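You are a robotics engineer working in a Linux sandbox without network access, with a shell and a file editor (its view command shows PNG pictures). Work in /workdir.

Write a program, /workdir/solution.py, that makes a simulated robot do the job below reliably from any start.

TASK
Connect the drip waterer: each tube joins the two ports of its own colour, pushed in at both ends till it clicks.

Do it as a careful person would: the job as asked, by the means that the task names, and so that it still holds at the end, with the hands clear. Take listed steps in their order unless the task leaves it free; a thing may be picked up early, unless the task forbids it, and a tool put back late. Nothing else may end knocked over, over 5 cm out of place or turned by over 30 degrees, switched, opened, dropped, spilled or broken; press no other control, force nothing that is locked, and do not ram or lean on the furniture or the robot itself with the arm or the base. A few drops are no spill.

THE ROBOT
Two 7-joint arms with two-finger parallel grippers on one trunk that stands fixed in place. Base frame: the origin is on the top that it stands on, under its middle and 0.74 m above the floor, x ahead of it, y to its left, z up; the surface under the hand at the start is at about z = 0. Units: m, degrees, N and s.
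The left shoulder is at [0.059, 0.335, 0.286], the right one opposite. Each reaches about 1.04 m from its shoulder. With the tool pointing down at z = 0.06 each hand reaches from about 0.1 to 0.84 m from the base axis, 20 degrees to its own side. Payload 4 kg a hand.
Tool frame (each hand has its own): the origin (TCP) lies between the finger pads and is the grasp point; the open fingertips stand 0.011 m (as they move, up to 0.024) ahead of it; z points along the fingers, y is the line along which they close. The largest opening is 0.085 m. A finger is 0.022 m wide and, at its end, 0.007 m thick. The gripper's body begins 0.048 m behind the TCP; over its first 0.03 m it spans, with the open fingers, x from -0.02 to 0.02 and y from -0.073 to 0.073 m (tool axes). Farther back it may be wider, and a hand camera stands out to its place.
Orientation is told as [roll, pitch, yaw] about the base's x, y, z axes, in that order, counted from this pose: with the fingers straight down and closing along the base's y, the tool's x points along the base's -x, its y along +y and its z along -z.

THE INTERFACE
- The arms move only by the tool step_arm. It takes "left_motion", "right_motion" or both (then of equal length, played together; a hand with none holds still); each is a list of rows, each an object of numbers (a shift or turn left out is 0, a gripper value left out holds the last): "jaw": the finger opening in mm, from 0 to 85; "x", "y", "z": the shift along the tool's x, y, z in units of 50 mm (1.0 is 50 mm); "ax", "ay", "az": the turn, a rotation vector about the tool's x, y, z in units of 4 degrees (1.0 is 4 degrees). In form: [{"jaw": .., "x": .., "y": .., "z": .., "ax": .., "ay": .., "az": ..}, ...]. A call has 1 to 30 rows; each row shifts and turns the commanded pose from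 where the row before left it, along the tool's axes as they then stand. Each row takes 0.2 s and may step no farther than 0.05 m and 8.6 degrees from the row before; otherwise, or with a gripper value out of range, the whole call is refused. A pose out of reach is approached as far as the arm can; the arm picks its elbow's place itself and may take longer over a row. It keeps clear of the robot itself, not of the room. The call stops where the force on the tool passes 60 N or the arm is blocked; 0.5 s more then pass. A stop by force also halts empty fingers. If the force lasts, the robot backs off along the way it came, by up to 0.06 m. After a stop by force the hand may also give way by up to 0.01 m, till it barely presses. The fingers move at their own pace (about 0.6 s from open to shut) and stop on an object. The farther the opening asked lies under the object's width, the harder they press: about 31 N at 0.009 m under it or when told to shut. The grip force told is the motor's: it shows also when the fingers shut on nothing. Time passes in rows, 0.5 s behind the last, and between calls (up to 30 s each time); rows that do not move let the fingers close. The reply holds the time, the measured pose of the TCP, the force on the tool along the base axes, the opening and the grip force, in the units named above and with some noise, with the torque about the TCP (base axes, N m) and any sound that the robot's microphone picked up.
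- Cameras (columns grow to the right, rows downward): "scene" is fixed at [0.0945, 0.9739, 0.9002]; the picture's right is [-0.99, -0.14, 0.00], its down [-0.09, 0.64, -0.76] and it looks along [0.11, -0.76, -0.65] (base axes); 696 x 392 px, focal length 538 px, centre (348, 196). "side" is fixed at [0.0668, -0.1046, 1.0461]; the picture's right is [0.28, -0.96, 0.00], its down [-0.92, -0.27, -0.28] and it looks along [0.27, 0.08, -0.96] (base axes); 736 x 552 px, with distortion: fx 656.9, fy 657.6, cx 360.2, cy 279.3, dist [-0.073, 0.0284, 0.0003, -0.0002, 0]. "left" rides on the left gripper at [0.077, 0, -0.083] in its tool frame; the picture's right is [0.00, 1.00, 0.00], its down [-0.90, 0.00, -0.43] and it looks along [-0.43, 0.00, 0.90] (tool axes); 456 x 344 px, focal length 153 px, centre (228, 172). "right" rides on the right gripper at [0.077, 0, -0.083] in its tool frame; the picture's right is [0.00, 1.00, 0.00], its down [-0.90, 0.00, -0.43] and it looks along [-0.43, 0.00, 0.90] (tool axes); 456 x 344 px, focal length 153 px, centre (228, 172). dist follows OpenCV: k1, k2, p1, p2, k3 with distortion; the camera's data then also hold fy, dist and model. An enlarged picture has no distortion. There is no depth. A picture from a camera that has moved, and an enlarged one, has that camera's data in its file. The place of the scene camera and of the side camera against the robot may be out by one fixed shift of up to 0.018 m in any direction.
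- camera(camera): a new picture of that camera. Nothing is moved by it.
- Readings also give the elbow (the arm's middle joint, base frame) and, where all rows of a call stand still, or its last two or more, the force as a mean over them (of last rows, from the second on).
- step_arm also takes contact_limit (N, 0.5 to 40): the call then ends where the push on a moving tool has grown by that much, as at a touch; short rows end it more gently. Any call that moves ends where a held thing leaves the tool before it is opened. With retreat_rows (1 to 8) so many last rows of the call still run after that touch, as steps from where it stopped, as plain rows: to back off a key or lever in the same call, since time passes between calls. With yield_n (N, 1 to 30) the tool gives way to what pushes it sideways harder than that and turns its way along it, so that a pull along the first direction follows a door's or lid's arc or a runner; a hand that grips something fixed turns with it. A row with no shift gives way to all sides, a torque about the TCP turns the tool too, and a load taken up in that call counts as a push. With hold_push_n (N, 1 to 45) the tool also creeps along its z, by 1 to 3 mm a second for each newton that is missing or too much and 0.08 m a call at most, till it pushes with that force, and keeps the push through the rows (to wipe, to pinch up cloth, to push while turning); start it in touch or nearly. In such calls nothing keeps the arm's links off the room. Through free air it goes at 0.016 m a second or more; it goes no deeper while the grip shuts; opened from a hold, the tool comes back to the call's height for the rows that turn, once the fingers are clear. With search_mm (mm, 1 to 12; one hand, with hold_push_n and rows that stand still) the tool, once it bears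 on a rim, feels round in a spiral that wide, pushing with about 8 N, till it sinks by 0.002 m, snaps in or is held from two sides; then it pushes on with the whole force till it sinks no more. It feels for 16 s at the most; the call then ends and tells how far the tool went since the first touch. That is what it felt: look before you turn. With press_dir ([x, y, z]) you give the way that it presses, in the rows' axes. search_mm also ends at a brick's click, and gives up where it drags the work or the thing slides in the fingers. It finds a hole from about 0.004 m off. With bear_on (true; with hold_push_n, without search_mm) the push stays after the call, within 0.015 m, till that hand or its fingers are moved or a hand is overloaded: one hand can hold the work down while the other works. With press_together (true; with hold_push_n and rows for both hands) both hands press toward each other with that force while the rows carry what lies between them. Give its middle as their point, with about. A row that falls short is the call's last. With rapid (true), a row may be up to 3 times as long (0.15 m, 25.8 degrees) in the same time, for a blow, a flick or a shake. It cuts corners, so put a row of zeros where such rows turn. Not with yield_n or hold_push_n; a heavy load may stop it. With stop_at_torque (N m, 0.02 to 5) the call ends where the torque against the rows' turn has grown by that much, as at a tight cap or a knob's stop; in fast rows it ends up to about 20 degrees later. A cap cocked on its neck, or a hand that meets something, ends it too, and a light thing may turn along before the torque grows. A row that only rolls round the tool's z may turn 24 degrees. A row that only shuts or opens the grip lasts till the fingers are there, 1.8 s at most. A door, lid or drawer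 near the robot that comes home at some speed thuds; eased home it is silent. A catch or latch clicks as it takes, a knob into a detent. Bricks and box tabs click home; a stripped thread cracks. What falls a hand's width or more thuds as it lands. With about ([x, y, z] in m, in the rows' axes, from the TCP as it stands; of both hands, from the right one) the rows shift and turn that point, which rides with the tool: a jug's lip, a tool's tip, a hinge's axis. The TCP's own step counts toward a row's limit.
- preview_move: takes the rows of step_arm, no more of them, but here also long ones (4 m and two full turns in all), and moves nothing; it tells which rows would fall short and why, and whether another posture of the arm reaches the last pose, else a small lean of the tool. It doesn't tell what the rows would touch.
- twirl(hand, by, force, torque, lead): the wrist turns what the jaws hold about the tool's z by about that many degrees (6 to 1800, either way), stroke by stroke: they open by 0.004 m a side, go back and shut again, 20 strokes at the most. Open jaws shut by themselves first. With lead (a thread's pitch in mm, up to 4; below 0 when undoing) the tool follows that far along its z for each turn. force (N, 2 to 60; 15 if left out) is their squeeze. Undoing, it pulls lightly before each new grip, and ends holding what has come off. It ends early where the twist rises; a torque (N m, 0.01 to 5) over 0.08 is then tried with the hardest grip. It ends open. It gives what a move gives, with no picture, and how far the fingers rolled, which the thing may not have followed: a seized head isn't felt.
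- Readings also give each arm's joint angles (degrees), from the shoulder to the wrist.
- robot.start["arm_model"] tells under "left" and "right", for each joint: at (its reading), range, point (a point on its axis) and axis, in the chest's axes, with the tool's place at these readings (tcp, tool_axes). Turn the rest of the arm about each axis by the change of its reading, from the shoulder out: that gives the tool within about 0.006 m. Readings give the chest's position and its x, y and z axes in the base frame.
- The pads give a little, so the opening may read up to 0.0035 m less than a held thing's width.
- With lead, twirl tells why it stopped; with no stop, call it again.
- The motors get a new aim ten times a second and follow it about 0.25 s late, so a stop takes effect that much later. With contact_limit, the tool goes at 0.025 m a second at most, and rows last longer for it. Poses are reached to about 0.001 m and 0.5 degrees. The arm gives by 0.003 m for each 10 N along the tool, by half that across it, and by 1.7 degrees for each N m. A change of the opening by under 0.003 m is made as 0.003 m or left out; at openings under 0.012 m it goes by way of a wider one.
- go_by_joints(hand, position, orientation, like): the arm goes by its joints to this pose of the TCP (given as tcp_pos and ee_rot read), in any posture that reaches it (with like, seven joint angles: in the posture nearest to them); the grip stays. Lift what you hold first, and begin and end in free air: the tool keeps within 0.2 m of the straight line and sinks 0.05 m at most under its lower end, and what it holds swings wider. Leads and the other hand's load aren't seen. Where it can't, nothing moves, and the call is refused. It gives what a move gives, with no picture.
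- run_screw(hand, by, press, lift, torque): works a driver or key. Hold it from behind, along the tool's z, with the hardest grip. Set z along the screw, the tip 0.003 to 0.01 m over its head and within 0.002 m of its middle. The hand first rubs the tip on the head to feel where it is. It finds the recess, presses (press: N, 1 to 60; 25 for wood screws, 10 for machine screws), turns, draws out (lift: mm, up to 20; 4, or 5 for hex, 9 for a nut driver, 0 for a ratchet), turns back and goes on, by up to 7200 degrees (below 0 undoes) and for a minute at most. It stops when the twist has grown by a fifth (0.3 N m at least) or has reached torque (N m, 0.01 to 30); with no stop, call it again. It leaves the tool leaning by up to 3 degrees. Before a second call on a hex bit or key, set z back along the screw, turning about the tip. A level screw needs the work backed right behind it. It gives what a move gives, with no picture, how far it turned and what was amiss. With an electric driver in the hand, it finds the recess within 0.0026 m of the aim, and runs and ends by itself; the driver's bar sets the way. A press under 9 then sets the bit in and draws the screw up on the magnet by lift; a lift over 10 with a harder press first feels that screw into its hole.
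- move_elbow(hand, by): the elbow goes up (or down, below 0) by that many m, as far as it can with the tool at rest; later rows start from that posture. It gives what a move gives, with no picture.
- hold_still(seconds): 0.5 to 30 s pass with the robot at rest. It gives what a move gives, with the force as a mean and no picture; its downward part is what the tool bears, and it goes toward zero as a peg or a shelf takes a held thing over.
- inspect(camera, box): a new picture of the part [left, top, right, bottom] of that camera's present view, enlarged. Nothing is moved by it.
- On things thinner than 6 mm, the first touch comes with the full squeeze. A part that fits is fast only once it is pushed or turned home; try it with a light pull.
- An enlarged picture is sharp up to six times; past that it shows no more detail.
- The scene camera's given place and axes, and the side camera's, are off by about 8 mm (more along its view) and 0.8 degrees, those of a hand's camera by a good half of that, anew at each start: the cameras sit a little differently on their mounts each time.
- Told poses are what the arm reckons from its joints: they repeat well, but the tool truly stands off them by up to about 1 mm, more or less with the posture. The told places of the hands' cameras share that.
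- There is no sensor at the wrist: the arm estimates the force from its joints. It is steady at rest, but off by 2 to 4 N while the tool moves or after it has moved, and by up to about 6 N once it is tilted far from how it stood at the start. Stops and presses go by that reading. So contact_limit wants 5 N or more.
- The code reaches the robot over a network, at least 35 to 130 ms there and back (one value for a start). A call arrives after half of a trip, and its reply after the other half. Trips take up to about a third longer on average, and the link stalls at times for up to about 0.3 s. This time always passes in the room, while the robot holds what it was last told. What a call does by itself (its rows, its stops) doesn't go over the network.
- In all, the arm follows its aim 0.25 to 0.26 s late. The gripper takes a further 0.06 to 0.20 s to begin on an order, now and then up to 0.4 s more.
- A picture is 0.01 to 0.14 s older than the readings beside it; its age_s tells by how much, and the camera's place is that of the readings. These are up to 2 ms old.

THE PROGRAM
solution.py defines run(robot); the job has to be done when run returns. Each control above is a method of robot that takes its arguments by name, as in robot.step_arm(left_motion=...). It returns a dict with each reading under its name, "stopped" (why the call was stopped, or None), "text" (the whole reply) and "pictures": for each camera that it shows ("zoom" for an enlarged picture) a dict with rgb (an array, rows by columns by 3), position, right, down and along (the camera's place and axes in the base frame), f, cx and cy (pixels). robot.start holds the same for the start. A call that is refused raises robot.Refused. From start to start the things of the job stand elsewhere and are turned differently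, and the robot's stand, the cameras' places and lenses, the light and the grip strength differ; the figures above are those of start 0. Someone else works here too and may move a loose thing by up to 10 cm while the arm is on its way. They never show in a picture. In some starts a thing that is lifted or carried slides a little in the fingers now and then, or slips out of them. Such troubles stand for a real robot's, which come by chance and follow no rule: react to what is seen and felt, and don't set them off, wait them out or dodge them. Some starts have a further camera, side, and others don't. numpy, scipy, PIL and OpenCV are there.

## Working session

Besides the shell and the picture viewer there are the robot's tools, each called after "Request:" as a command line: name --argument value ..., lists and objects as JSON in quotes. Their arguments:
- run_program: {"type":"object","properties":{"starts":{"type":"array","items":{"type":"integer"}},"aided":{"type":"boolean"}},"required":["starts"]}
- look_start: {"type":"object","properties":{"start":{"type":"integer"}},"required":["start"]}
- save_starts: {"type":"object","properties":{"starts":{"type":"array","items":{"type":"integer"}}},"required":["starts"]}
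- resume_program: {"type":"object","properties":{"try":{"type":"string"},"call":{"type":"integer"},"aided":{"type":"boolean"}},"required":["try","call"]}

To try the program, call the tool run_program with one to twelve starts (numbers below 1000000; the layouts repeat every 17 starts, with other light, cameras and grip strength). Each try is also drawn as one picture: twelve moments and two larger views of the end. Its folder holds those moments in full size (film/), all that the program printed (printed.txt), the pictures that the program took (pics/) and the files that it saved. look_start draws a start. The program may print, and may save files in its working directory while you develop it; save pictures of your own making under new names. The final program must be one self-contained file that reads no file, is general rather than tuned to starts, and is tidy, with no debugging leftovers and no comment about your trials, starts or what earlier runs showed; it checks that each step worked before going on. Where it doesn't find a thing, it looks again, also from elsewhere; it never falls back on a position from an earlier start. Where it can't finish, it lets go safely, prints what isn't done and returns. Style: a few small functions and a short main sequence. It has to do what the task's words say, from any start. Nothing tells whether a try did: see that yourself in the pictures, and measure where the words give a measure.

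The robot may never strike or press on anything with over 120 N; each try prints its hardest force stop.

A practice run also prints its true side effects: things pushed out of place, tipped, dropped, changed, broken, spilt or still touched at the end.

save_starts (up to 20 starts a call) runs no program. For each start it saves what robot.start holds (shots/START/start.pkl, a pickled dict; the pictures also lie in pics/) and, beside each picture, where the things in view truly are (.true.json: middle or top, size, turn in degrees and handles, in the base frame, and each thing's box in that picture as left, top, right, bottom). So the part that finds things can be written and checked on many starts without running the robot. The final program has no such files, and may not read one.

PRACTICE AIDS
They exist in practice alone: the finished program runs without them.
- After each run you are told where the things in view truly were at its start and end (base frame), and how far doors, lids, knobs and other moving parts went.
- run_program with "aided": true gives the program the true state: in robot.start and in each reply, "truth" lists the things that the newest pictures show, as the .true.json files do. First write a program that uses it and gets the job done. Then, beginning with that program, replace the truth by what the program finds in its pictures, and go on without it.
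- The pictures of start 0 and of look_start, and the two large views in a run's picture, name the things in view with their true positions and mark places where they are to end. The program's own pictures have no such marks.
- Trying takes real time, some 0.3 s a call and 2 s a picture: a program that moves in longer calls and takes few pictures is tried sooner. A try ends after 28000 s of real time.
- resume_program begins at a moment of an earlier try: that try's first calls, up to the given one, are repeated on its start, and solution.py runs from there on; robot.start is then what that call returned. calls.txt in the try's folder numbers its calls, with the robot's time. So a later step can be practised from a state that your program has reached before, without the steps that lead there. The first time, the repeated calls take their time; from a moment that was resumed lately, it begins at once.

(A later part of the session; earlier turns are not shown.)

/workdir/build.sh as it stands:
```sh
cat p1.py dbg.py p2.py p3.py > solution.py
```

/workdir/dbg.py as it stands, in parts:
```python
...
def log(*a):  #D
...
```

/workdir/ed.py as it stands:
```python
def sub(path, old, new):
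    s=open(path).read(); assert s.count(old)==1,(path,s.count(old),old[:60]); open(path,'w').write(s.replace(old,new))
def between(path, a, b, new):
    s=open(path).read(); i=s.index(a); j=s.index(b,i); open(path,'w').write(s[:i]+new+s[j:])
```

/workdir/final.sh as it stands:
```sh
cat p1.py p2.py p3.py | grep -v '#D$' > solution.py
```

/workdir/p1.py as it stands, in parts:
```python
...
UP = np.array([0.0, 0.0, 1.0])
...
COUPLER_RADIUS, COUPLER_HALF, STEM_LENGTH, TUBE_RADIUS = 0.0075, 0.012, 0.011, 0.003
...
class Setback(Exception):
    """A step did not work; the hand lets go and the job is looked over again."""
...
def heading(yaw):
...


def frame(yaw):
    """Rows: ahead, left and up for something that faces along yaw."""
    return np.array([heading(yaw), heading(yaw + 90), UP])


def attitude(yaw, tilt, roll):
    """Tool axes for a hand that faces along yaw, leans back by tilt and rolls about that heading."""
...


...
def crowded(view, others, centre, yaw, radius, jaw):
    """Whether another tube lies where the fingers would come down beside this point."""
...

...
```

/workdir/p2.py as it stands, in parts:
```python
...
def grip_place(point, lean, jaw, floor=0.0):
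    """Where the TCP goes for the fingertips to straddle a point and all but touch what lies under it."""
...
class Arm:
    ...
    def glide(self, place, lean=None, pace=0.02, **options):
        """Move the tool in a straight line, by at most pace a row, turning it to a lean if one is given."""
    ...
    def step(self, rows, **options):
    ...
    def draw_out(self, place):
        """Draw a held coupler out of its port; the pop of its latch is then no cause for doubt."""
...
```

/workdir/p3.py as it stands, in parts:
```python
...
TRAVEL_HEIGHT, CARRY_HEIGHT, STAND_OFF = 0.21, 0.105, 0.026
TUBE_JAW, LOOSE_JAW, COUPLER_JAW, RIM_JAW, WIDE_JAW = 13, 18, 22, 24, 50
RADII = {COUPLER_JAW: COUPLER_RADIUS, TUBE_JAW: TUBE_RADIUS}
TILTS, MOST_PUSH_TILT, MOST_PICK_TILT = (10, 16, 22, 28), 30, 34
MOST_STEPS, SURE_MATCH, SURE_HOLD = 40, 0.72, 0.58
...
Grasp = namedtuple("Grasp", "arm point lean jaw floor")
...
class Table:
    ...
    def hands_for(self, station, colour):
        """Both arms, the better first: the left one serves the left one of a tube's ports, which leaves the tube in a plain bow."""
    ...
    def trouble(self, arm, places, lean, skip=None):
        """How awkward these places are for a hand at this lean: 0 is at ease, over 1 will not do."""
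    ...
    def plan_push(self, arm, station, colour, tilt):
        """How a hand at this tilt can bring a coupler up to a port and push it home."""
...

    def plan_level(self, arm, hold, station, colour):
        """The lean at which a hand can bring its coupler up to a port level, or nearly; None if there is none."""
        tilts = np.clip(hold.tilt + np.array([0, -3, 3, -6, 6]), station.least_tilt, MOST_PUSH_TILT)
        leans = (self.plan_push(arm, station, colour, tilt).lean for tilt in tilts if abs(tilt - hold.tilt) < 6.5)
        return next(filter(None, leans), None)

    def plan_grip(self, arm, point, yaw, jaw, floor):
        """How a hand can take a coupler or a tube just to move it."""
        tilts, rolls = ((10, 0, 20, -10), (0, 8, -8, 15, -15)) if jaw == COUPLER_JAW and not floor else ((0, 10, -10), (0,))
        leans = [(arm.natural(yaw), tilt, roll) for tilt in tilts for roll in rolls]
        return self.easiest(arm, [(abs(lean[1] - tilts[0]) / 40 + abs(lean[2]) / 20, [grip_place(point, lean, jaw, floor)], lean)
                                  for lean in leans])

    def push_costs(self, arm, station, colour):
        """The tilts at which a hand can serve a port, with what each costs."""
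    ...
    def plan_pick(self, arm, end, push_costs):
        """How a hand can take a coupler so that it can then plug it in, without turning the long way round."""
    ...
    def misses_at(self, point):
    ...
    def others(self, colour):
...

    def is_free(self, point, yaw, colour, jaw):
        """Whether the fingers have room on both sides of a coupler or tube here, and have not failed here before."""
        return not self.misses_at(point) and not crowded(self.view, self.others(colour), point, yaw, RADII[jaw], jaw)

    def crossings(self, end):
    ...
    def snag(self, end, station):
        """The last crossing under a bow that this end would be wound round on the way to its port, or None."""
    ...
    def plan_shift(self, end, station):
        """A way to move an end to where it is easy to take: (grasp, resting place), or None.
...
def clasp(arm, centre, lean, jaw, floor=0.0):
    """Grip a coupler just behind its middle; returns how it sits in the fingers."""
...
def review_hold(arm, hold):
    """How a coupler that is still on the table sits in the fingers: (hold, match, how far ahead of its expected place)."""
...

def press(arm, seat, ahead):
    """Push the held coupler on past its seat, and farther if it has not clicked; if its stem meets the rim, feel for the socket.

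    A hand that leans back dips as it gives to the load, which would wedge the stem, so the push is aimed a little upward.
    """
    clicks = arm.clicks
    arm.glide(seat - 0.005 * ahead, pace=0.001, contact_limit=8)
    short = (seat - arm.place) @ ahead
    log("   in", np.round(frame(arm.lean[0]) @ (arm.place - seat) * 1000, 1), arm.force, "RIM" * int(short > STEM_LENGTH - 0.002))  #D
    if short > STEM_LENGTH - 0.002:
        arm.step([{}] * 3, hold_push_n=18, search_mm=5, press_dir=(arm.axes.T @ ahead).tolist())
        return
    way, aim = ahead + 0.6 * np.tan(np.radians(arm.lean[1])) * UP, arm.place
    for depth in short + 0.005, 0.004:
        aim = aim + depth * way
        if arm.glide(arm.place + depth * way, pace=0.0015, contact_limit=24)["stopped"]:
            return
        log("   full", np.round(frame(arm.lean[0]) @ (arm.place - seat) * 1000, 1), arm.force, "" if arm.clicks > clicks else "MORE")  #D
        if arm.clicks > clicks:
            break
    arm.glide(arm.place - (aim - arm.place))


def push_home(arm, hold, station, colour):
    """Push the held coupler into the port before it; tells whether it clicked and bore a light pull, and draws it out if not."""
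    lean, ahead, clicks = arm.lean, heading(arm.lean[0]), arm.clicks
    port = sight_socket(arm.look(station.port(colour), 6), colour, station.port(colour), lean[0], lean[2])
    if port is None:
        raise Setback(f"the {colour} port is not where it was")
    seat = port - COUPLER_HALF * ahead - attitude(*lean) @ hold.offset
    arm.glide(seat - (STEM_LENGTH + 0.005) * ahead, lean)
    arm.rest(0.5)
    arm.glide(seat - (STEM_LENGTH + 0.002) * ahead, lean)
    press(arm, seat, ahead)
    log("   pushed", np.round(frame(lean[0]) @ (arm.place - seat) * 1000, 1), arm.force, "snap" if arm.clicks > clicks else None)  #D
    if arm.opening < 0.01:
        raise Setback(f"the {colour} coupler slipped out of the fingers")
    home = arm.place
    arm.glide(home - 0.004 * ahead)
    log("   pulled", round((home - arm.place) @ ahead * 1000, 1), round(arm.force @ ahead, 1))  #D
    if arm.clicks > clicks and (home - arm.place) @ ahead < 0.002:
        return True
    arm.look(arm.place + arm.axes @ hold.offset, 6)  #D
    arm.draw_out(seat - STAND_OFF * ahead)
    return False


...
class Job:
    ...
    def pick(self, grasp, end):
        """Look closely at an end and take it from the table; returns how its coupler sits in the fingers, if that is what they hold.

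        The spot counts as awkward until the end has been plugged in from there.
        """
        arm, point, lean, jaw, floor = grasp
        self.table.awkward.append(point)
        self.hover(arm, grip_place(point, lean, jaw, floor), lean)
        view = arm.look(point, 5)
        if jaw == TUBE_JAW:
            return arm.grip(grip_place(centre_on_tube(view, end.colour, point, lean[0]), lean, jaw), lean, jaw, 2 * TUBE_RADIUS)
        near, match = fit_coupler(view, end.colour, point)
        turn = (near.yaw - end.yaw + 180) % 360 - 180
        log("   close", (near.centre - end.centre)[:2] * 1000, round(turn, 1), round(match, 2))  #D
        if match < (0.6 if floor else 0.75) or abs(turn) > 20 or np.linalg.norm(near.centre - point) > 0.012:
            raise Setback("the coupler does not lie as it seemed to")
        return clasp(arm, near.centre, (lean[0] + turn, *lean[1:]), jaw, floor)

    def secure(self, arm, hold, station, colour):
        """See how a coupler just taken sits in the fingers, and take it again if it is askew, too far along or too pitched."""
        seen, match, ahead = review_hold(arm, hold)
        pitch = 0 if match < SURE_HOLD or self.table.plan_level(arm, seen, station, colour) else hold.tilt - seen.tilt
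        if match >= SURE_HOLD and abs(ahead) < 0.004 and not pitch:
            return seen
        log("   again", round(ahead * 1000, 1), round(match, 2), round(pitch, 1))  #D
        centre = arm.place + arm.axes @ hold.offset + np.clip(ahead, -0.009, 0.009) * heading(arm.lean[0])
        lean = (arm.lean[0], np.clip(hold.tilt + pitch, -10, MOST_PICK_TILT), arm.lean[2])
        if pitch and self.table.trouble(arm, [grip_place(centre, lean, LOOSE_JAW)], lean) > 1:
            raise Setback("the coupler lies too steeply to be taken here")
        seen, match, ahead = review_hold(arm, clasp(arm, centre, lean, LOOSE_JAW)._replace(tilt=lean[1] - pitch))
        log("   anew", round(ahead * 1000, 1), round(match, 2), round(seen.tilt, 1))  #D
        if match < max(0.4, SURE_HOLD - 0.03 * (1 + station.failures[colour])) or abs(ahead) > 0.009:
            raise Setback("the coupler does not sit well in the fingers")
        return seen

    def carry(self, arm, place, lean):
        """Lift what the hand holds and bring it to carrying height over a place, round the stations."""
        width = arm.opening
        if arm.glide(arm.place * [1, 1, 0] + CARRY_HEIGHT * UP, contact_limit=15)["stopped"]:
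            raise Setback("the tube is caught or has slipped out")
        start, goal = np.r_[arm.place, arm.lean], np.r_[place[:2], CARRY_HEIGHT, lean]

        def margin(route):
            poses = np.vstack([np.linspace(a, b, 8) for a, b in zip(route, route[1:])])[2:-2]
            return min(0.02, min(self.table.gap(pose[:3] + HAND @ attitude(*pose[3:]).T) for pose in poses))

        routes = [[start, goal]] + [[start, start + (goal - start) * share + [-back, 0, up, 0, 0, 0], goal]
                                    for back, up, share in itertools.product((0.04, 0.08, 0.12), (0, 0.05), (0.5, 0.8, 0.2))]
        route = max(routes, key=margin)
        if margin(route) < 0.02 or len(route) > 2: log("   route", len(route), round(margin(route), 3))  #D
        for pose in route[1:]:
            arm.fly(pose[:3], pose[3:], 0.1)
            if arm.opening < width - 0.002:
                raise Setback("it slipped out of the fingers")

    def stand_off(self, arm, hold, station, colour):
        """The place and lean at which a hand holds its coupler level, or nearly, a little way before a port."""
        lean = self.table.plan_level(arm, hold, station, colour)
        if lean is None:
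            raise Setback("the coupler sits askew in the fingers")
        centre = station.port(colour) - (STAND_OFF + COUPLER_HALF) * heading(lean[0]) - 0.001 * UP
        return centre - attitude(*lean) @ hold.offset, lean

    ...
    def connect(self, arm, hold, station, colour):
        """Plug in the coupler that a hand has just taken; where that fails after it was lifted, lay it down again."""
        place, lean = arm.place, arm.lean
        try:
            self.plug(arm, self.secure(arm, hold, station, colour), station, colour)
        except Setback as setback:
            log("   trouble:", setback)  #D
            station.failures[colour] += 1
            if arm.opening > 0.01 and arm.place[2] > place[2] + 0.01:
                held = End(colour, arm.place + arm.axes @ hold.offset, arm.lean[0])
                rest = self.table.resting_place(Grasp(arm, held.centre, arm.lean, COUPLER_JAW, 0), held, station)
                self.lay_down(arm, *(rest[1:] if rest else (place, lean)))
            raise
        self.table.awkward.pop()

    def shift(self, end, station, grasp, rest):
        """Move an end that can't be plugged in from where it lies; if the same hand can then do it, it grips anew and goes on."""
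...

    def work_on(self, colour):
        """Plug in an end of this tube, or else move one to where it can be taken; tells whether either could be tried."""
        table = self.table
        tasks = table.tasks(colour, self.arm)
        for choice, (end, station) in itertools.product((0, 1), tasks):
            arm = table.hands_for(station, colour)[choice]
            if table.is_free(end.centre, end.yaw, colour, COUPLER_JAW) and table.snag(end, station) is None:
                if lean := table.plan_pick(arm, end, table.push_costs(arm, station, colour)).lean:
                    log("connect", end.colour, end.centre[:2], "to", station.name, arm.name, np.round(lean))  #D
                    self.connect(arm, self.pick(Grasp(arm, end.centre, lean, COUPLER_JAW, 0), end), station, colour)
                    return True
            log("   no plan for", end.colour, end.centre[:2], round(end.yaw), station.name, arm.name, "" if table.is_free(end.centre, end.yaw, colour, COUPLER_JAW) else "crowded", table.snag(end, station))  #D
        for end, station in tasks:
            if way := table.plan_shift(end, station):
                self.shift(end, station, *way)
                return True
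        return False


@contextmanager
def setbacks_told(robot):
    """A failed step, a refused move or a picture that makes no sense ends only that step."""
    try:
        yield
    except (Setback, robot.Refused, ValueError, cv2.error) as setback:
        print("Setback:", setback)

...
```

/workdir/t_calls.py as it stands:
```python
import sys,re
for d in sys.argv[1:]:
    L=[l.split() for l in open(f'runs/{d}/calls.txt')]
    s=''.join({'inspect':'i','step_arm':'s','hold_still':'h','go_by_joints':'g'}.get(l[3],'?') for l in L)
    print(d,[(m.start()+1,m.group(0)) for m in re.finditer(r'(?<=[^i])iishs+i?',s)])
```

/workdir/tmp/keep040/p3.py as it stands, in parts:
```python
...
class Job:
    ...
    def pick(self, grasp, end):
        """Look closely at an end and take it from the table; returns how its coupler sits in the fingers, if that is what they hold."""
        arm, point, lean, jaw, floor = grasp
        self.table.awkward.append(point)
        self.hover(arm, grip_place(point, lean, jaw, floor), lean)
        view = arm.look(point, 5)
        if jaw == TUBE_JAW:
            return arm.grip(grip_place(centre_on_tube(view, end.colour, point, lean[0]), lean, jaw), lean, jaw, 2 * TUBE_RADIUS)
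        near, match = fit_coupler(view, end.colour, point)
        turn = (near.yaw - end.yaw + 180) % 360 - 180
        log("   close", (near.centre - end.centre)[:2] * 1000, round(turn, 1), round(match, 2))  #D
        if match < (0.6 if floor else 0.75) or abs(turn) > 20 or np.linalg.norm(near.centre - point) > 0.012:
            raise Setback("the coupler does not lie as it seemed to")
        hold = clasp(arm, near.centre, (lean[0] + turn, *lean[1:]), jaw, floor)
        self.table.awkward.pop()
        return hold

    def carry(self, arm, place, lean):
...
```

```bash
cd /workdir && mkdir -p tmp/keep048 && cp p1.py p2.py p3.py tmp/keep048/ && cat > e1_tmp.py <<'EOF'
from ed import *
p='p3.py'
sub(p,"TILTS, MOST_PUSH_TILT, MOST_PICK_TILT = (10, 16, 22, 28), 30, 34","TILTS, MOST_PUSH_TILT, MOST_PICK_TILT = (10, 16, 22, 28), 32, 34")
sub(p,'''        """The lean at which a hand can bring its coupler up to a port level, or nearly; None if there is none."""
        tilts = np.clip(hold.tilt + np.array([0, -3, 3, -6, 6]), station.least_tilt, MOST_PUSH_TILT)
''','''        """The lean at which a hand can bring its coupler up to a port about level, best with its stem a little up; or None."""
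        tilts = np.clip(hold.tilt + np.array([2, 0, 4, -1, 6, -3, -6]), station.least_tilt, MOST_PUSH_TILT)
''')
sub(p,'''    def is_free(self, point, yaw, colour, jaw):
        """Whether the fingers have room on both sides of a coupler or tube here, and have not failed here before."""
        return not self.misses_at(point) and not crowded(self.view, self.others(colour), point, yaw, RADII[jaw], jaw)
''','''    def is_free(self, point, yaw, colour, jaw, misses=0):
        """Whether the fingers have room on both sides of a coupler or tube here, and have missed it here at most so often."""
        return self.misses_at(point) <= misses and not crowded(self.view, self.others(colour), point, yaw, RADII[jaw], jaw)
''')
between(p,'def press(arm, seat, ahead):','def push_home','''def press(arm, port, seat):
    """Push the held coupler on past its seat; if its stem meets the rim, feel for the socket.

    A hand that leans back dips as it gives to the load, which would wedge the stem. So the push is aimed a little upward,
    and while there is no click it goes on farther and at last tips the stem up.
    """
    clicks, ahead = arm.clicks, heading(arm.lean[0])
    arm.glide(seat - 0.005 * ahead, pace=0.001, contact_limit=8)
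    short = (seat - arm.place) @ ahead
    log("   in", np.round(frame(arm.lean[0]) @ (arm.place - seat) * 1000, 1), arm.force, "RIM" * int(short > STEM_LENGTH - 0.002))  #D
    if short > STEM_LENGTH - 0.002:
        arm.step([{}] * 3, hold_push_n=18, search_mm=5, press_dir=(arm.axes.T @ ahead).tolist())
        return
    way, aim = ahead + 0.6 * np.tan(np.radians(arm.lean[1])) * UP, arm.place
    for depth, tip in (short + 0.005, 0), (0.004, 0), (0.002, 5):
        lean = arm.lean + [0, tip, 0]
        goal = port + attitude(*lean) @ attitude(*arm.lean).T @ (arm.place - port) + depth * way
        aim = aim + goal - arm.place
        if arm.glide(goal, lean if tip else None, pace=0.0015, contact_limit=24)["stopped"]:
            return
        log("   full", np.round(frame(arm.lean[0]) @ (arm.place - seat) * 1000, 1), arm.force, "" if arm.clicks > clicks else "MORE", "TIP" * (tip > 0))  #D
        if arm.clicks > clicks:
            break
    arm.glide(arm.place - (aim - arm.place))


''')
sub(p,"    press(arm, seat, ahead)\n","    press(arm, port, seat)\n")
sub(p,"    arm.draw_out(seat - STAND_OFF * ahead)\n","    arm.draw_out(arm.place + ((seat - arm.place) @ ahead - STAND_OFF) * ahead)\n")
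sub(p,'''        """Look closely at an end and take it from the table; returns how its coupler sits in the fingers, if that is what they hold.

        The spot counts as awkward until the end has been plugged in from there.
        """
''','''        """Look closely at an end and take it from the table; returns how its coupler sits in the fingers, if that is what they hold."""
''')
sub(p,'''        return clasp(arm, near.centre, (lean[0] + turn, *lean[1:]), jaw, floor)
''','''        hold = clasp(arm, near.centre, (lean[0] + turn, *lean[1:]), jaw, floor)
        self.table.awkward.pop()
        return hold
''')
sub(p,'''        pitch = 0 if match < SURE_HOLD or self.table.plan_level(arm, seen, station, colour) else hold.tilt - seen.tilt
''','''        level = self.table.plan_level(arm, seen, station, colour)
        pitch = 0 if match < SURE_HOLD or (level and level[1] > seen.tilt - 1.5) else hold.tilt - seen.tilt
''')
sub(p,'''            raise Setback("the coupler lies too steeply to be taken here")
''','''            if level:
                return seen
            self.table.awkward.append(centre)
            raise Setback("the coupler lies too steeply to be taken here")
''')
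sub(p,'''            raise
        self.table.awkward.pop()
''','''            raise
''')
between(p,'    def work_on(self, colour):','@contextmanager','''    def work_on(self, colour):
        """Plug in an end of this tube, or move one to where it can be taken, or retry a missed one; tells whether any could be tried."""
        tasks = self.table.tasks(colour, self.arm)
        return self.try_connect(tasks, 0) or self.try_shift(tasks) or self.try_connect(tasks, 2)

    def try_connect(self, tasks, misses):
        table = self.table
        for choice, (end, station) in itertools.product((0, 1), tasks):
            arm = table.hands_for(station, end.colour)[choice]
            if table.is_free(end.centre, end.yaw, end.colour, COUPLER_JAW, misses) and table.snag(end, station) is None:
                if lean := table.plan_pick(arm, end, table.push_costs(arm, station, end.colour)).lean:
                    log("connect", end.colour, end.centre[:2], "to", station.name, arm.name, np.round(lean), "RETRY" * misses)  #D
                    self.connect(arm, self.pick(Grasp(arm, end.centre, lean, COUPLER_JAW, 0), end), station, end.colour)
                    return True
            if not misses: log("   no plan for", end.colour, end.centre[:2], round(end.yaw), station.name, arm.name, "" if table.is_free(end.centre, end.yaw, end.colour, COUPLER_JAW) else "crowded", table.snag(end, station))  #D
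        return False

    def try_shift(self, tasks):
        for end, station in tasks:
            if way := self.table.plan_shift(end, station):
                self.shift(end, station, *way)
                return True
        return False


''')
EOF
python e1_tmp.py && sh final.sh && python t_lint.py; sh build.sh; cat tmp/hook165.py; python t_calls.py 048_start157 048_start164 042_start169; cat sm.sh lg.sh
```

```text
unused def run
unused globals []
write-only attrs []
imports []
148 functions

import pickle
_init = Job.__init__
def init(self, robot):
    robot.start["pictures"] = {h: robot.camera(camera=h)["pictures"][h] for h in ("left", "right")}
    _init(self, robot)
    pump, can, lp, rp = self.table.stations
    for s, pose in zip(self.table.stations, ([0.48, -0.054, -0.03], [0.4658, 0.1562, -13.382], [0.5026, 0.3208, 3.11], [0.5082, -0.286, -1.74])):
        s.pose = s.home = np.array(pose)
    pump.joined.add("white"); can.joined.add("white"); rp.joined.add("yellow")
    for arm, m in zip(self.table.arms, ([0.0002, 0.0002, -0.0049, 0.0049, 0.0044, -0.0052], [0.002, -0.0019, 0.0055, 0.0015, -0.0052, -0.0005])):
        arm.mount, arm.calibrated, arm.gains = np.array(m), True, np.float32(GAINS[arm.name])
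        r = robot.start[arm.name + "_ee_rot"]
        arm.lean = np.array([r[2], -r[1], 0.0])
Job.__init__ = init
MOST_STEPS = 5
GAINS = {'left': [1.0, 1.0101457834243774, 1.0143650770187378], 'right': [1.088132381439209, 1.0730791091918945, 1.058823585510254]}
048_start157 [(59, 'iishssssssss'), (127, 'iishssssssss'), (168, 'iishssssssss'), (283, 'iishssssssi'), (297, 'iishssssssi'), (343, 'iishssssssi'), (357, 'iishssssssi'), (402, 'iishssssssss'), (479, 'iishssssssss'), (520, 'iishssssssss'), (564, 'iishssssssss'), (604, 'iishssssssss'), (648, 'iishssssssss'), (750, 'iishssssssss')]
048_start164 [(72, 'iishssssssss'), (137, 'iishssssssi'), (151, 'iishssssssi'), (209, 'iishssssssss'), (250, 'iishssssssss'), (294, 'iishssssssss'), (336, 'iishssssssss'), (379, 'iishssssssss'), (423, 'iishssssssss'), (495, 'iishssssssss'), (536, 'iishssssssss'), (616, 'iishssssssss')]
042_start169 [(147, 'iishssssssss'), (202, 'iishssssssss'), (242, 'iishssssssss'), (288, 'iishsssssss'), (328, 'iishssssssss'), (424, 'iishssssssss'), (467, 'iishssssssss'), (511, 'iishsssssss'), (552, 'iishssssssss'), (597, 'iishsssssi'), (613, 'iishsssssi'), (659, 'iishssssssss')]
# short summary of the runs with this number
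for d in runs/$1_*; do r=${d#runs/}; echo "== $r rim $(grep -c RIM $d/printed.txt)"; sh lg.sh $r | grep -v '^   \(in\|full\|rest\|no plan\|canister\|left pl\|right pl\|route\|slid\|nudge opt\|caged\|trouble\)\|^connect\|force on the tool changed\|fly \|^Every' | cut -c1-${2:-110}; grep SOMEONE $d/printed.txt; done
# compact log of a run: lg.sh <dir> [all]
if [ -z "$2" ]; then grep -v '^ *$' runs/$1/printed.txt | grep -v '^   \(close\|grip\|hold\|socket\|pulled\|mount\)' | grep -v 'pushed.*snap' | cut -c1-230; else grep -v '^ *$' runs/$1/printed.txt | cut -c1-200; fi
```

```bash
cd /workdir && cat > e1_tmp.py <<'EOF'
from ed import *
p='p3.py'
between(p,'    def plan_level(self','    def plan_grip','''    def plan_level(self, arm, level, station, colour):
        """The lean at which a hand can bring a coupler to a port, given the tilt at which it is level; best with the stem a little up."""
        tilts = np.clip(level + np.array([2, 0, 4, -1, 6, -3, -6]), station.least_tilt, MOST_PUSH_TILT)
        leans = (self.plan_push(arm, station, colour, tilt).lean for tilt in tilts if abs(tilt - level) < 6.5)
        return next(filter(None, leans), None)

''')
sub(p,"lean = self.table.plan_level(arm, hold, station, colour)","lean = self.table.plan_level(arm, hold.tilt, station, colour)")
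between(p,'    def secure(self','    def carry','''    def lean_for_grip(self, arm, centre, pitch, station, colour):
        """The lean at which a hand should hold a coupler that lies with its stem down by pitch: its present one if that will do."""
        push = self.table.plan_level(arm, arm.lean[1] + pitch, station, colour)
        if push and push[1] > arm.lean[1] + pitch - 1.5:
            return arm.lean
        lean = (arm.lean[0], np.clip(arm.lean[1] - pitch, -10, MOST_PICK_TILT), arm.lean[2])
        if self.table.trouble(arm, [grip_place(centre, lean, LOOSE_JAW)], lean) <= 1:
            return lean
        if push:
            return arm.lean
        self.table.awkward.append(centre)
        raise Setback("the coupler lies too steeply to be taken here")

    def secure(self, arm, hold, station, colour):
        """See how a coupler just taken sits in the fingers, and take it again if it is askew, too far along or too pitched."""
        seen, match, ahead = review_hold(arm, hold)
        centre = arm.place + arm.axes @ hold.offset + np.clip(ahead, -0.009, 0.009) * heading(arm.lean[0])
        pitch = seen.tilt - hold.tilt if match >= SURE_HOLD else 0
        lean = self.lean_for_grip(arm, centre, pitch, station, colour)
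        if match >= SURE_HOLD and abs(ahead) < 0.004 and lean is arm.lean:
            return seen
        log("   again", round(ahead * 1000, 1), round(match, 2), round(pitch, 1), round(lean[1] - arm.lean[1], 1))  #D
        seen, match, ahead = review_hold(arm, clasp(arm, centre, lean, LOOSE_JAW)._replace(tilt=lean[1] + pitch))
        log("   anew", round(ahead * 1000, 1), round(match, 2), round(seen.tilt, 1))  #D
        if match < max(0.4, SURE_HOLD - 0.03 * (1 + station.failures[colour])) or abs(ahead) > 0.009:
            raise Setback("the coupler does not sit well in the fingers")
        return seen

''')
EOF
python e1_tmp.py && sh final.sh && python t_lint.py; sh build.sh; python -c "import solution"
```

```text
unused def run
unused globals []
write-only attrs []
imports []
149 functions
```

Request:
run_program --starts '[157,164,162,169,135,118,165,138,159,158,142,108]'

```text
start 157: the program ran to its end; ended at 853 s after 583 calls; force stops 0; side effects: none; picture: runs/052_start157/film.png
truly, at the start (base frame, m): red tube middle [0.235, -0.008, 0.003]; red coupler middle [0.217, 0.271, 0.007], turned 2.0 degrees; red coupler middle [0.252, -0.287, 0.007], turned 1.0 degrees; blue tube middle [0.395, 0.083, 0.006]; blue coupler middle [0.329, 0.317, 0.008], turned 117.0 degrees; blue coupler middle [0.447, -0.156, 0.008], turned 112.0 degrees; green tube middle [0.347, -0.22, 0.004]; green coupler middle [0.305, -0.041, 0.007], turned 12.0 degrees; green coupler middle [0.391, -0.4, 0.007], turned 12.0 degrees; yellow tube middle [0.412, -0.128, 0.004]; yellow coupler middle [0.417, 0.026, 0.007], turned 1.0 degrees; yellow coupler middle [0.408, -0.282, 0.007], turned -1.0 degrees; white tube middle [0.366, 0.242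, 0.004]; white coupler middle [0.384, 0.383, 0.007], turned 0.0 degrees; white coupler middle [0.335, 0.102, 0.007], turned -9.0 degrees; water canister middle [0.554, 0.139, 0.083], turned -95.0 degrees
truly, at the end (base frame, m): red tube middle [0.336, 0.132, 0.018]; red coupler middle [0.409, 0.351, 0.036], turned -73.0 degrees; red coupler middle [0.469, -0.055, 0.036], turned 4.0 degrees; blue tube middle [0.34, 0.133, 0.016]; blue coupler middle [0.431, 0.274, 0.036], turned 107.0 degrees; blue coupler middle [0.469, -0.015, 0.036], turned 90.0 degrees; green tube middle [0.391, -0.216, 0.026]; green coupler middle [0.469, -0.095, 0.036], turned -174.0 degrees; green coupler middle [0.468, -0.333, 0.036], turned -88.0 degrees; yellow tube middle [0.395, -0.187, 0.019]; yellow coupler middle [0.469, -0.135, 0.036], turned -87.0 degrees; yellow coupler middle [0.468, -0.252, 0.036], turned 88.0 degrees; white tube middle [0.381, 0.075, 0.022]; white coupler middle [0.428, 0.151, 0.036], turned -97.0 degrees; white coupler middle [0.469, 0.025, 0.036], turned 86.0 degrees
                                                                                                                                                                                                                                                                                                                                                                                                                                                                                                                                                                                                                                                                                                                                                                                                                                                                                                                                                                                                                                                                                                                                                                                                                                                                                                                                                   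                                                                                                                                                                                                                                                                                                                                                                                                                                                                                                                                                                                                                                                                                                                                                                                                                                                                                                                                                                                                                                                                                                                                                                                                      
Every tube has clicked home at both ends.

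start 164: the program ran to its end; ended at 928 s after 594 calls; force stops 0; side effects: none; picture: runs/052_start164/film.png
truly, at the start (base frame, m): red tube middle [0.209, 0.078, 0.003]; red coupler middle [0.182, 0.356, 0.007], turned 4.0 degrees; red coupler middle [0.236, -0.2, 0.007], turned 3.0 degrees; blue tube middle [0.371, 0.011, 0.003]; blue coupler middle [0.327, 0.257, 0.007], turned 8.0 degrees; blue coupler middle [0.415, -0.234, 0.007], turned 8.0 degrees; green tube middle [0.43, -0.236, 0.004]; green coupler middle [0.409, -0.053, 0.007], turned 5.0 degrees; green coupler middle [0.451, -0.42, 0.007], turned 5.0 degrees; yellow tube middle [0.46, -0.077, 0.004]; yellow coupler middle [0.438, 0.076, 0.007], turned 7.0 degrees; yellow coupler middle [0.482, -0.23, 0.007], turned 7.0 degrees; white tube middle [0.364, 0.243, 0.004]; white coupler middle [0.353, 0.387, 0.007], turned 3.0 degrees; white coupler middle [0.374, 0.099, 0.007], turned 3.0 degrees; black velvet planter middle [0.545, 0.313, 0.077], turned -90.0 degrees
truly, at the end (base frame, m): red tube middle [0.368, 0.147, 0.016]; red coupler middle [0.469, 0.353, 0.036], turned 101.0 degrees; red coupler middle [0.469, -0.055, 0.036], turned 1.0 degrees; blue tube middle [0.36, 0.131, 0.013]; blue coupler middle [0.469, 0.273, 0.036], turned -96.0 degrees; blue coupler middle [0.469, -0.015, 0.036], turned -3.0 degrees; green tube middle [0.403, -0.211, 0.026]; green coupler middle [0.469, -0.095, 0.036], turned -80.0 degrees; green coupler middle [0.502, -0.312, 0.036], turned -94.0 degrees; yellow tube middle [0.413, -0.195, 0.02]; yellow coupler middle [0.469, -0.135, 0.036], turned -174.0 degrees; yellow coupler middle [0.511, -0.233, 0.036], turned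 82.0 degrees; white tube middle [0.411, 0.085, 0.024]; white coupler middle [0.498, 0.149, 0.036], turned -172.0 degrees; white coupler middle [0.469, 0.025, 0.036], turned 2.0 degrees
                                                                                                                                                                                                                                                                                                                                                                                                                                                                                                                                                                                                                                                                                                                                                                                                                                                                                                                                                                                                                                                                                                                                                                                                                                                                                                                                                                                                                                                                                                                                                                                                                                                                                                                                                                                                                                                                                                                                                                                                                                                                                                                                                                                                                                                                                                      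                                                                                                                                                                                                                                                   
Every tube has clicked home at both ends.

start 162: the program ran to its end; ended at 791 s after 529 calls; force stops 0; side effects: none; picture: runs/052_start162/film.png
truly, at the start (base frame, m): red tube middle [0.226, -0.047, 0.003]; red coupler middle [0.248, 0.232, 0.007], turned -6.0 degrees; red coupler middle [0.205, -0.326, 0.007], turned -7.0 degrees; blue tube middle [0.277, 0.1, 0.003]; blue coupler middle [0.291, 0.349, 0.007], turned -5.0 degrees; blue coupler middle [0.263, -0.149, 0.007], turned -5.0 degrees; green tube middle [0.33, -0.212, 0.004]; green coupler middle [0.295, -0.031, 0.007], turned 9.0 degrees; green coupler middle [0.364, -0.393, 0.007], turned 9.0 degrees; yellow tube middle [0.454, -0.271, 0.004]; yellow coupler middle [0.433, -0.118, 0.007], turned 7.0 degrees; yellow coupler middle [0.476, -0.424, 0.007], turned 7.0 degrees; white tube middle [0.406, 0.166, 0.004]; white coupler middle [0.429, 0.309, 0.007], turned -11.0 degrees; white coupler middle [0.382, 0.024, 0.007], turned -11.0 degrees; water canister middle [0.602, 0.147, 0.083], turned -85.0 degrees
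truly, at the end (base frame, m): red tube middle [0.359, 0.124, 0.014]; red coupler middle [0.467, 0.336, 0.036], turned -70.0 degrees; red coupler middle [0.469, -0.055, 0.036], turned -20.0 degrees; blue tube middle [0.373, 0.107, 0.014]; blue coupler middle [0.498, 0.262, 0.036], turned 116.0 degrees; blue coupler middle [0.469, -0.015, 0.036], turned 12.0 degrees; green tube middle [0.389, -0.207, 0.019]; green coupler middle [0.469, -0.095, 0.036], turned -168.0 degrees; green coupler middle [0.471, -0.316, 0.036], turned -100.0 degrees; yellow tube middle [0.398, -0.193, 0.023]; yellow coupler middle [0.469, -0.135, 0.036], turned -179.0 degrees; yellow coupler middle [0.485, -0.238, 0.036], turned -92.0 degrees; white tube middle [0.399, 0.073, 0.024]; white coupler middle [0.476, 0.136, 0.035], turned -98.0 degrees; white coupler middle [0.469, 0.025, 0.036], turned -17.0 degrees
                                                                                                                                                                                                                                                                                                                                                                                                                                                                                                                                                                                                                                                                                                                                                                                                                                                                                                                                                                                                                                                                                                                                                                                                                                                                                                                                                                                                                                                                                                                                                         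                                                                                                                                                                                                                                                                                                                                                                                                                                                                                                                                                                                                                                                                                                                                                                                                                                                                                                                                                                                                
Every tube has clicked home at both ends.

start 169: the program ran to its end; ended at 917 s after 578 calls; force stops 0; side effects: none; picture: runs/052_start169/film.png
truly, at the start (base frame, m): red tube middle [0.241, 0.073, 0.003]; red coupler middle [0.268, 0.351, 0.007], turned -8.0 degrees; red coupler middle [0.194, -0.202, 0.007], turned -8.0 degrees; blue tube middle [0.239, -0.018, 0.006]; blue coupler middle [0.213, 0.23, 0.007], turned 110.0 degrees; blue coupler middle [0.272, -0.264, 0.007], turned 4.0 degrees; green tube middle [0.369, -0.248, 0.004]; green coupler middle [0.333, -0.067, 0.007], turned 10.0 degrees; green coupler middle [0.405, -0.429, 0.007], turned 10.0 degrees; yellow tube middle [0.439, -0.145, 0.004]; yellow coupler middle [0.451, 0.009, 0.007], turned -6.0 degrees;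 yellow coupler middle [0.426, -0.299, 0.007], turned -6.0 degrees; white tube middle [0.241, 0.11, 0.006]; white coupler middle [0.309, 0.237, 0.007], turned 131.0 degrees; white coupler middle [0.177, -0.018, 0.007], turned -23.0 degrees; water canister middle [0.555, 0.14, 0.083], turned -94.0 degrees
truly, at the end (base frame, m): red tube middle [0.419, 0.153, 0.014]; red coupler middle [0.559, 0.359, 0.036], turned -66.0 degrees; red coupler middle [0.469, -0.055, 0.036], turned 17.0 degrees; blue tube middle [0.42, 0.13, 0.028]; blue coupler middle [0.577, 0.281, 0.036], turned 105.0 degrees; blue coupler middle [0.469, -0.015, 0.036], turned 14.0 degrees; green tube middle [0.47, -0.213, 0.027]; green coupler middle [0.469, -0.095, 0.036], turned -164.0 degrees; green coupler middle [0.608, -0.272, 0.035], turned -57.0 degrees; yellow tube middle [0.458, -0.206, 0.019]; yellow coupler middle [0.469, -0.135, 0.036], turned -147.0 degrees; yellow coupler middle [0.57, -0.202, 0.036], turned -50.0 degrees; white tube middle [0.379, 0.079, 0.025]; white coupler middle [0.43, 0.15, 0.036], turned -97.0 degrees; white coupler middle [0.469, 0.025, 0.036], turned 77.0 degrees
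                                                                                                                                                                                                                                                                                                                                                                                                                                                                                                                                                                                                                                                                                                                                                                                                                                                                                                                                                                                                                                                                                                                                                                                                                                                                                                                                                                                                                                                                                                                                                                                                                                                                                                                                                                                                                                                                                                                                                                                                                                                                                                                                                                                                                                                                                                                                                                                                                                                                                                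                                                         
Every tube has clicked home at both ends.

start 135: the program ran to its end; ended at 875 s after 564 calls; force stops 0; side effects: none; picture: runs/052_start135/film.png
truly, at the start (base frame, m): red tube middle [0.241, 0.073, 0.003]; red coupler middle [0.268, 0.351, 0.007], turned -8.0 degrees; red coupler middle [0.194, -0.202, 0.007], turned -8.0 degrees; blue tube middle [0.239, -0.018, 0.006]; blue coupler middle [0.213, 0.23, 0.007], turned 110.0 degrees; blue coupler middle [0.272, -0.264, 0.007], turned 4.0 degrees; green tube middle [0.369, -0.248, 0.004]; green coupler middle [0.333, -0.067, 0.007], turned 10.0 degrees; green coupler middle [0.405, -0.429, 0.007], turned 10.0 degrees; yellow tube middle [0.439, -0.145, 0.004]; yellow coupler middle [0.451, 0.009, 0.007], turned -6.0 degrees; yellow coupler middle [0.426, -0.299, 0.007], turned -6.0 degrees; white tube middle [0.241, 0.11, 0.006]; white coupler middle [0.309, 0.236, 0.007], turned 131.0 degrees; white coupler middle [0.177, -0.018, 0.007], turned -23.0 degrees; silver dragon planter middle [0.657, -0.166, 0.077], turned -83.0 degrees
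truly, at the end (base frame, m): red tube middle [0.423, 0.161, 0.014]; red coupler middle [0.554, 0.373, 0.036], turned -78.0 degrees; red coupler middle [0.469, -0.055, 0.036], turned 5.0 degrees; blue tube middle [0.416, 0.136, 0.028]; blue coupler middle [0.565, 0.294, 0.036], turned 99.0 degrees; blue coupler middle [0.469, -0.015, 0.036], turned -3.0 degrees; green tube middle [0.47, -0.215, 0.027]; green coupler middle [0.469, -0.095, 0.036], turned 178.0 degrees; green coupler middle [0.607, -0.275, 0.035], turned -57.0 degrees; yellow tube middle [0.457, -0.207, 0.02]; yellow coupler middle [0.469, -0.135, 0.036], turned -107.0 degrees; yellow coupler middle [0.57, -0.205, 0.036], turned -57.0 degrees; white tube middle [0.379, 0.08, 0.026]; white coupler middle [0.43, 0.149, 0.036], turned -97.0 degrees; white coupler middle [0.469, 0.025, 0.036], turned 79.0 degrees
                                                                                                                                                                                                                                                                                                                                                                                                                                                                                                                                                                                                                                                                                                                                                                                                                                                                                                                                                                                                                                                                                                                                                                                                                                                                                                                                                                                                                                                                                                                                                                    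                                                                                                                                                                                                                                                                                                                                                                                                                                                                                                                                                                                                                                                                                                                                                                                                                                                                                                                                                                                     
Every tube has clicked home at both ends.

start 118: the program ran to its end; ended at 893 s after 575 calls; force stops 0; side effects: none; picture: runs/052_start118/film.png
truly, at the start (base frame, m): red tube middle [0.241, 0.073, 0.003]; red coupler middle [0.268, 0.351, 0.007], turned -8.0 degrees; red coupler middle [0.194, -0.202, 0.007], turned -8.0 degrees; blue tube middle [0.239, -0.018, 0.006]; blue coupler middle [0.213, 0.23, 0.007], turned 110.0 degrees; blue coupler middle [0.272, -0.264, 0.007], turned 4.0 degrees; green tube middle [0.369, -0.248, 0.004]; green coupler middle [0.333, -0.067, 0.007], turned 10.0 degrees; green coupler middle [0.405, -0.429, 0.007], turned 10.0 degrees; yellow tube middle [0.439, -0.145, 0.004]; yellow coupler middle [0.451, 0.009, 0.007], turned -6.0 degrees; yellow coupler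 middle [0.426, -0.299, 0.007], turned -6.0 degrees; white tube middle [0.241, 0.11, 0.006]; white coupler middle [0.309, 0.237, 0.007], turned 131.0 degrees; white coupler middle [0.177, -0.018, 0.007], turned -23.0 degrees; water canister middle [0.555, 0.14, 0.083], turned -94.0 degrees
truly, at the end (base frame, m): red tube middle [0.422, 0.16, 0.014]; red coupler middle [0.556, 0.368, 0.036], turned -83.0 degrees; red coupler middle [0.469, -0.055, 0.036], turned -14.0 degrees; blue tube middle [0.416, 0.133, 0.029]; blue coupler middle [0.567, 0.289, 0.036], turned 98.0 degrees; blue coupler middle [0.469, -0.015, 0.036], turned -12.0 degrees; green tube middle [0.467, -0.214, 0.026]; green coupler middle [0.469, -0.095, 0.036], turned -168.0 degrees; green coupler middle [0.603, -0.274, 0.036], turned -60.0 degrees; yellow tube middle [0.456, -0.205, 0.019]; yellow coupler middle [0.469, -0.135, 0.035], turned -158.0 degrees; yellow coupler middle [0.568, -0.202, 0.036], turned -56.0 degrees; white tube middle [0.379, 0.08, 0.025]; white coupler middle [0.43, 0.15, 0.036], turned -97.0 degrees; white coupler middle [0.469, 0.025, 0.036], turned 79.0 degrees
                                                                                                                                                                                                                                                                                                                                                                                                                                                                                                                                                                                                                                                                                                                                                                                                                                                                                                                                                                                                                                                                                                                                                                                                                                                            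                                                                                                                                                                                                                                                                                                                                                                                                                                                                                                                                                                                                                                                                                                                                                                                                                                                                                                                                                                                                                                                                                                                                                                                                                                                                                             
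Every tube has clicked home at both ends.

start 165: the program ran to its end; ended at 1160 s after 783 calls; force stops 0; side effects: none; picture: runs/052_start165/film.png
truly, at the start (base frame, m): red tube middle [0.249, 0.138, 0.004]; red coupler middle [0.246, 0.416, 0.007], turned 4.0 degrees; red coupler middle [0.261, -0.138, 0.007], turned 30.0 degrees; blue tube middle [0.252, -0.029, 0.003]; blue coupler middle [0.287, 0.213, 0.007], turned 1.0 degrees; blue coupler middle [0.215, -0.27, 0.007], turned -2.0 degrees; green tube middle [0.376, -0.071, 0.004]; green coupler middle [0.338, 0.109, 0.007], turned 8.0 degrees; green coupler middle [0.417, -0.251, 0.007], turned 10.0 degrees; yellow tube middle [0.341, -0.188, 0.004]; yellow coupler middle [0.276, -0.05, 0.007], turned 31.0 degrees; yellow coupler middle [0.375, -0.338, 0.007], turned 3.0 degrees; white tube middle [0.373, 0.227, 0.004]; white coupler middle [0.349, 0.37, 0.007], turned 8.0 degrees; white coupler middle [0.396, 0.085, 0.007], turned 8.0 degrees; silver dragon planter middle [0.573, -0.288, 0.077], turned -92.0 degrees
truly, at the end (base frame, m): red tube middle [0.381, 0.15, 0.016]; red coupler middle [0.49, 0.36, 0.036], turned 62.0 degrees; red coupler middle [0.469, -0.055, 0.036], turned 2.0 degrees; blue tube middle [0.372, 0.131, 0.015]; blue coupler middle [0.494, 0.28, 0.036], turned 98.0 degrees; blue coupler middle [0.469, -0.015, 0.036], turned 1.0 degrees; green tube middle [0.406, -0.218, 0.022]; green coupler middle [0.469, -0.095, 0.036], turned -92.0 degrees; green coupler middle [0.495, -0.331, 0.035], turned -89.0 degrees; yellow tube middle [0.403, -0.207, 0.029]; yellow coupler middle [0.469, -0.135, 0.036], turned -95.0 degrees; yellow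 coupler middle [0.493, -0.251, 0.036], turned -89.0 degrees; white tube middle [0.392, 0.094, 0.024]; white coupler middle [0.455, 0.158, 0.036], turned -107.0 degrees; white coupler middle [0.469, 0.025, 0.036], turned 88.0 degrees
                                                                                                                                                                                                                                                                                                                                                                                                                                                                                                                                                                                                                                                                                                                                                                                                                                                                                                                                                                                                                                                                                                                                                                                                                                                                                                                                                                                                                                                                                                                                                                                                                                                                                                                                                                                                                                                                                                                                                                                                                                                                                                                                                                                                                                                      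                                                                                                                                                                                                                                                                                                   
Every tube has clicked home at both ends.

start 138: the program ran to its end; ended at 1106 s after 743 calls; force stops 0; side effects: none; picture: runs/052_start138/film.png
truly, at the start (base frame, m): red tube middle [0.286, 0.124, 0.003]; red coupler middle [0.341, 0.398, 0.007], turned -13.0 degrees; red coupler middle [0.231, -0.15, 0.007], turned -13.0 degrees; blue tube middle [0.414, -0.04, 0.003]; blue coupler middle [0.418, 0.209, 0.007], turned -3.0 degrees; blue coupler middle [0.409, -0.29, 0.007], turned -3.0 degrees; green tube middle [0.443, -0.046, 0.004]; green coupler middle [0.43, 0.138, 0.007], turned 3.0 degrees; green coupler middle [0.457, -0.23, 0.007], turned 3.0 degrees; yellow tube middle [0.378, -0.216, 0.004]; yellow coupler middle [0.375, -0.061, 0.007], turned 0.0 degrees; yellow coupler middle [0.382, -0.37, 0.007], turned 0.0 degrees; white tube middle [0.383, 0.171, 0.004]; white coupler middle [0.379, 0.315, 0.007], turned 0.0 degrees; white coupler middle [0.386, 0.027, 0.007], turned 0.0 degrees; water canister middle [0.607, 0.143, 0.083], turned -97.0 degrees
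truly, at the end (base frame, m): red tube middle [0.362, 0.144, 0.016]; red coupler middle [0.461, 0.355, 0.036], turned 107.0 degrees; red coupler middle [0.469, -0.055, 0.035], turned 1.0 degrees; blue tube middle [0.362, 0.137, 0.014]; blue coupler middle [0.466, 0.275, 0.036], turned -88.0 degrees; blue coupler middle [0.469, -0.015, 0.036], turned -89.0 degrees; green tube middle [0.431, -0.215, 0.019]; green coupler middle [0.469, -0.095, 0.036], turned 170.0 degrees; green coupler middle [0.548, -0.305, 0.036], turned -85.0 degrees; yellow tube middle [0.435, -0.203, 0.023]; yellow coupler middle [0.469, -0.135, 0.036], turned 162.0 degrees; yellow coupler middle [0.545, -0.225, 0.036], turned -70.0 degrees; white tube middle [0.405, 0.092, 0.025]; white coupler middle [0.482, 0.159, 0.035], turned -105.0 degrees; white coupler middle [0.469, 0.025, 0.036], turned -4.0 degrees
                                                                                                                                                                                                                                                                                                                                                                                                                                                                                                                                                                                                                                                                                                                                                                                                                                                                                                                                                                                                                                                                                                                                                                                                                                                                                                                                                                                                                                                                                                                                                             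                                                                                                                                                                                                                                                                                                                                                                                                                                                                                                                                                                                                                                                                                                                                                                                                                                                                                                                                                                                            
Every tube has clicked home at both ends.

start 159: the program ran to its end; ended at 786 s after 502 calls; force stops 0; side effects: none; picture: runs/052_start159/film.png
truly, at the start (base frame, m): red tube middle [0.193, 0.015, 0.003]; red coupler middle [0.201, 0.294, 0.007], turned -4.0 degrees; red coupler middle [0.185, -0.264, 0.007], turned -4.0 degrees; blue tube middle [0.293, 0.112, 0.003]; blue coupler middle [0.328, 0.359, 0.007], turned -10.0 degrees; blue coupler middle [0.257, -0.135, 0.007], turned -10.0 degrees; green tube middle [0.332, -0.193, 0.004]; green coupler middle [0.338, -0.008, 0.007], turned -3.0 degrees; green coupler middle [0.326, -0.377, 0.007], turned -3.0 degrees; yellow tube middle [0.437, -0.132, 0.004]; yellow coupler middle [0.422, 0.021, 0.007], turned 5.0 degrees; yellow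 coupler middle [0.452, -0.286, 0.007], turned 4.0 degrees; white tube middle [0.405, 0.074, 0.004]; white coupler middle [0.41, 0.219, 0.007], turned -3.0 degrees; white coupler middle [0.399, -0.07, 0.007], turned -4.0 degrees; silver dragon planter middle [0.543, -0.284, 0.077], turned -90.0 degrees
truly, at the end (base frame, m): red tube middle [0.372, 0.146, 0.017]; red coupler middle [0.482, 0.35, 0.036], turned -85.0 degrees; red coupler middle [0.469, -0.055, 0.036], turned -7.0 degrees; blue tube middle [0.367, 0.122, 0.014]; blue coupler middle [0.487, 0.271, 0.036], turned 96.0 degrees; blue coupler middle [0.469, -0.015, 0.035], turned -27.0 degrees; green tube middle [0.389, -0.214, 0.023]; green coupler middle [0.469, -0.095, 0.036], turned -168.0 degrees; green coupler middle [0.467, -0.324, 0.036], turned -86.0 degrees; yellow tube middle [0.39, -0.197, 0.02]; yellow coupler middle [0.469, -0.135, 0.036], turned -102.0 degrees; yellow coupler middle [0.468, -0.244, 0.036], turned -88.0 degrees; white tube middle [0.387, 0.081, 0.025]; white coupler middle [0.448, 0.152, 0.035], turned 91.0 degrees; white coupler middle [0.469, 0.025, 0.035], turned 77.0 degrees
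                                                                                                                                                                                                                                                                                                                                                                                                                                                                                                                                                                                                                                                                                                                                                                                                                                                                                                                                                                                                                                                                                                                                                                                                                                                                                                                                                                                                                                                                                                                                                                                                                                                                                                                                                                                                                                                                                                                                                                                                                                                                                                                                                                                                                                                                                                                                                                                                                                                                                                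                                                         
Every tube has clicked home at both ends.

start 158: the program ran to its end; ended at 766 s after 510 calls; force stops 0; side effects: none; picture: runs/052_start158/film.png
truly, at the start (base frame, m): red tube middle [0.205, -0.037, 0.003]; red coupler middle [0.195, 0.243, 0.007], turned 0.0 degrees; red coupler middle [0.215, -0.316, 0.007], turned 0.0 degrees; blue tube middle [0.296, -0.095, 0.003]; blue coupler middle [0.317, 0.153, 0.007], turned -7.0 degrees; blue coupler middle [0.275, -0.344, 0.007], turned -7.0 degrees; green tube middle [0.418, -0.192, 0.004]; green coupler middle [0.428, -0.007, 0.007], turned -4.0 degrees; green coupler middle [0.409, -0.376, 0.007], turned -4.0 degrees; yellow tube middle [0.344, -0.209, 0.004]; yellow coupler middle [0.359, -0.055, 0.007], turned -7.0 degrees; yellow coupler middle [0.328, -0.362, 0.007], turned -7.0 degrees; white tube middle [0.404, 0.254, 0.004]; white coupler middle [0.373, 0.395, 0.007], turned 11.0 degrees; white coupler middle [0.434, 0.113, 0.007], turned 11.0 degrees; silver dragon planter middle [0.536, -0.287, 0.077], turned -105.0 degrees
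truly, at the end (base frame, m): red tube middle [0.345, 0.143, 0.017]; red coupler middle [0.419, 0.352, 0.036], turned 103.0 degrees; red coupler middle [0.469, -0.055, 0.035], turned 14.0 degrees; blue tube middle [0.337, 0.113, 0.013]; blue coupler middle [0.414, 0.272, 0.036], turned -96.0 degrees; blue coupler middle [0.469, -0.015, 0.036], turned 101.0 degrees; green tube middle [0.377, -0.197, 0.017]; green coupler middle [0.469, -0.095, 0.036], turned -103.0 degrees; green coupler middle [0.452, -0.306, 0.036], turned -102.0 degrees; yellow tube middle [0.391, -0.184, 0.023]; yellow coupler middle [0.469, -0.135, 0.036], turned -153.0 degrees; yellow coupler middle [0.473, -0.229, 0.036], turned -100.0 degrees; white tube middle [0.404, 0.083, 0.026]; white coupler middle [0.485, 0.146, 0.036], turned -84.0 degrees; white coupler middle [0.469, 0.025, 0.035], turned -62.0 degrees
                                                                                                                                                                                                                                                                                                                                                                                                                                                                                                                                                                                                                                                                                                                                                                                                                                                                                                                                                                                                                                                                                                                                                                                                                                                                                                                                                                                                                                                                                                                                                        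                                                                                                                                                                                                                                                                                                                                                                                                                                                                                                                                                                                                                                                                                                                                                                                                                                                                                                                                                                                                 
Every tube has clicked home at both ends.

start 142: the program ran to its end; ended at 727 s after 490 calls; force stops 0; side effects: none; picture: runs/052_start142/film.png
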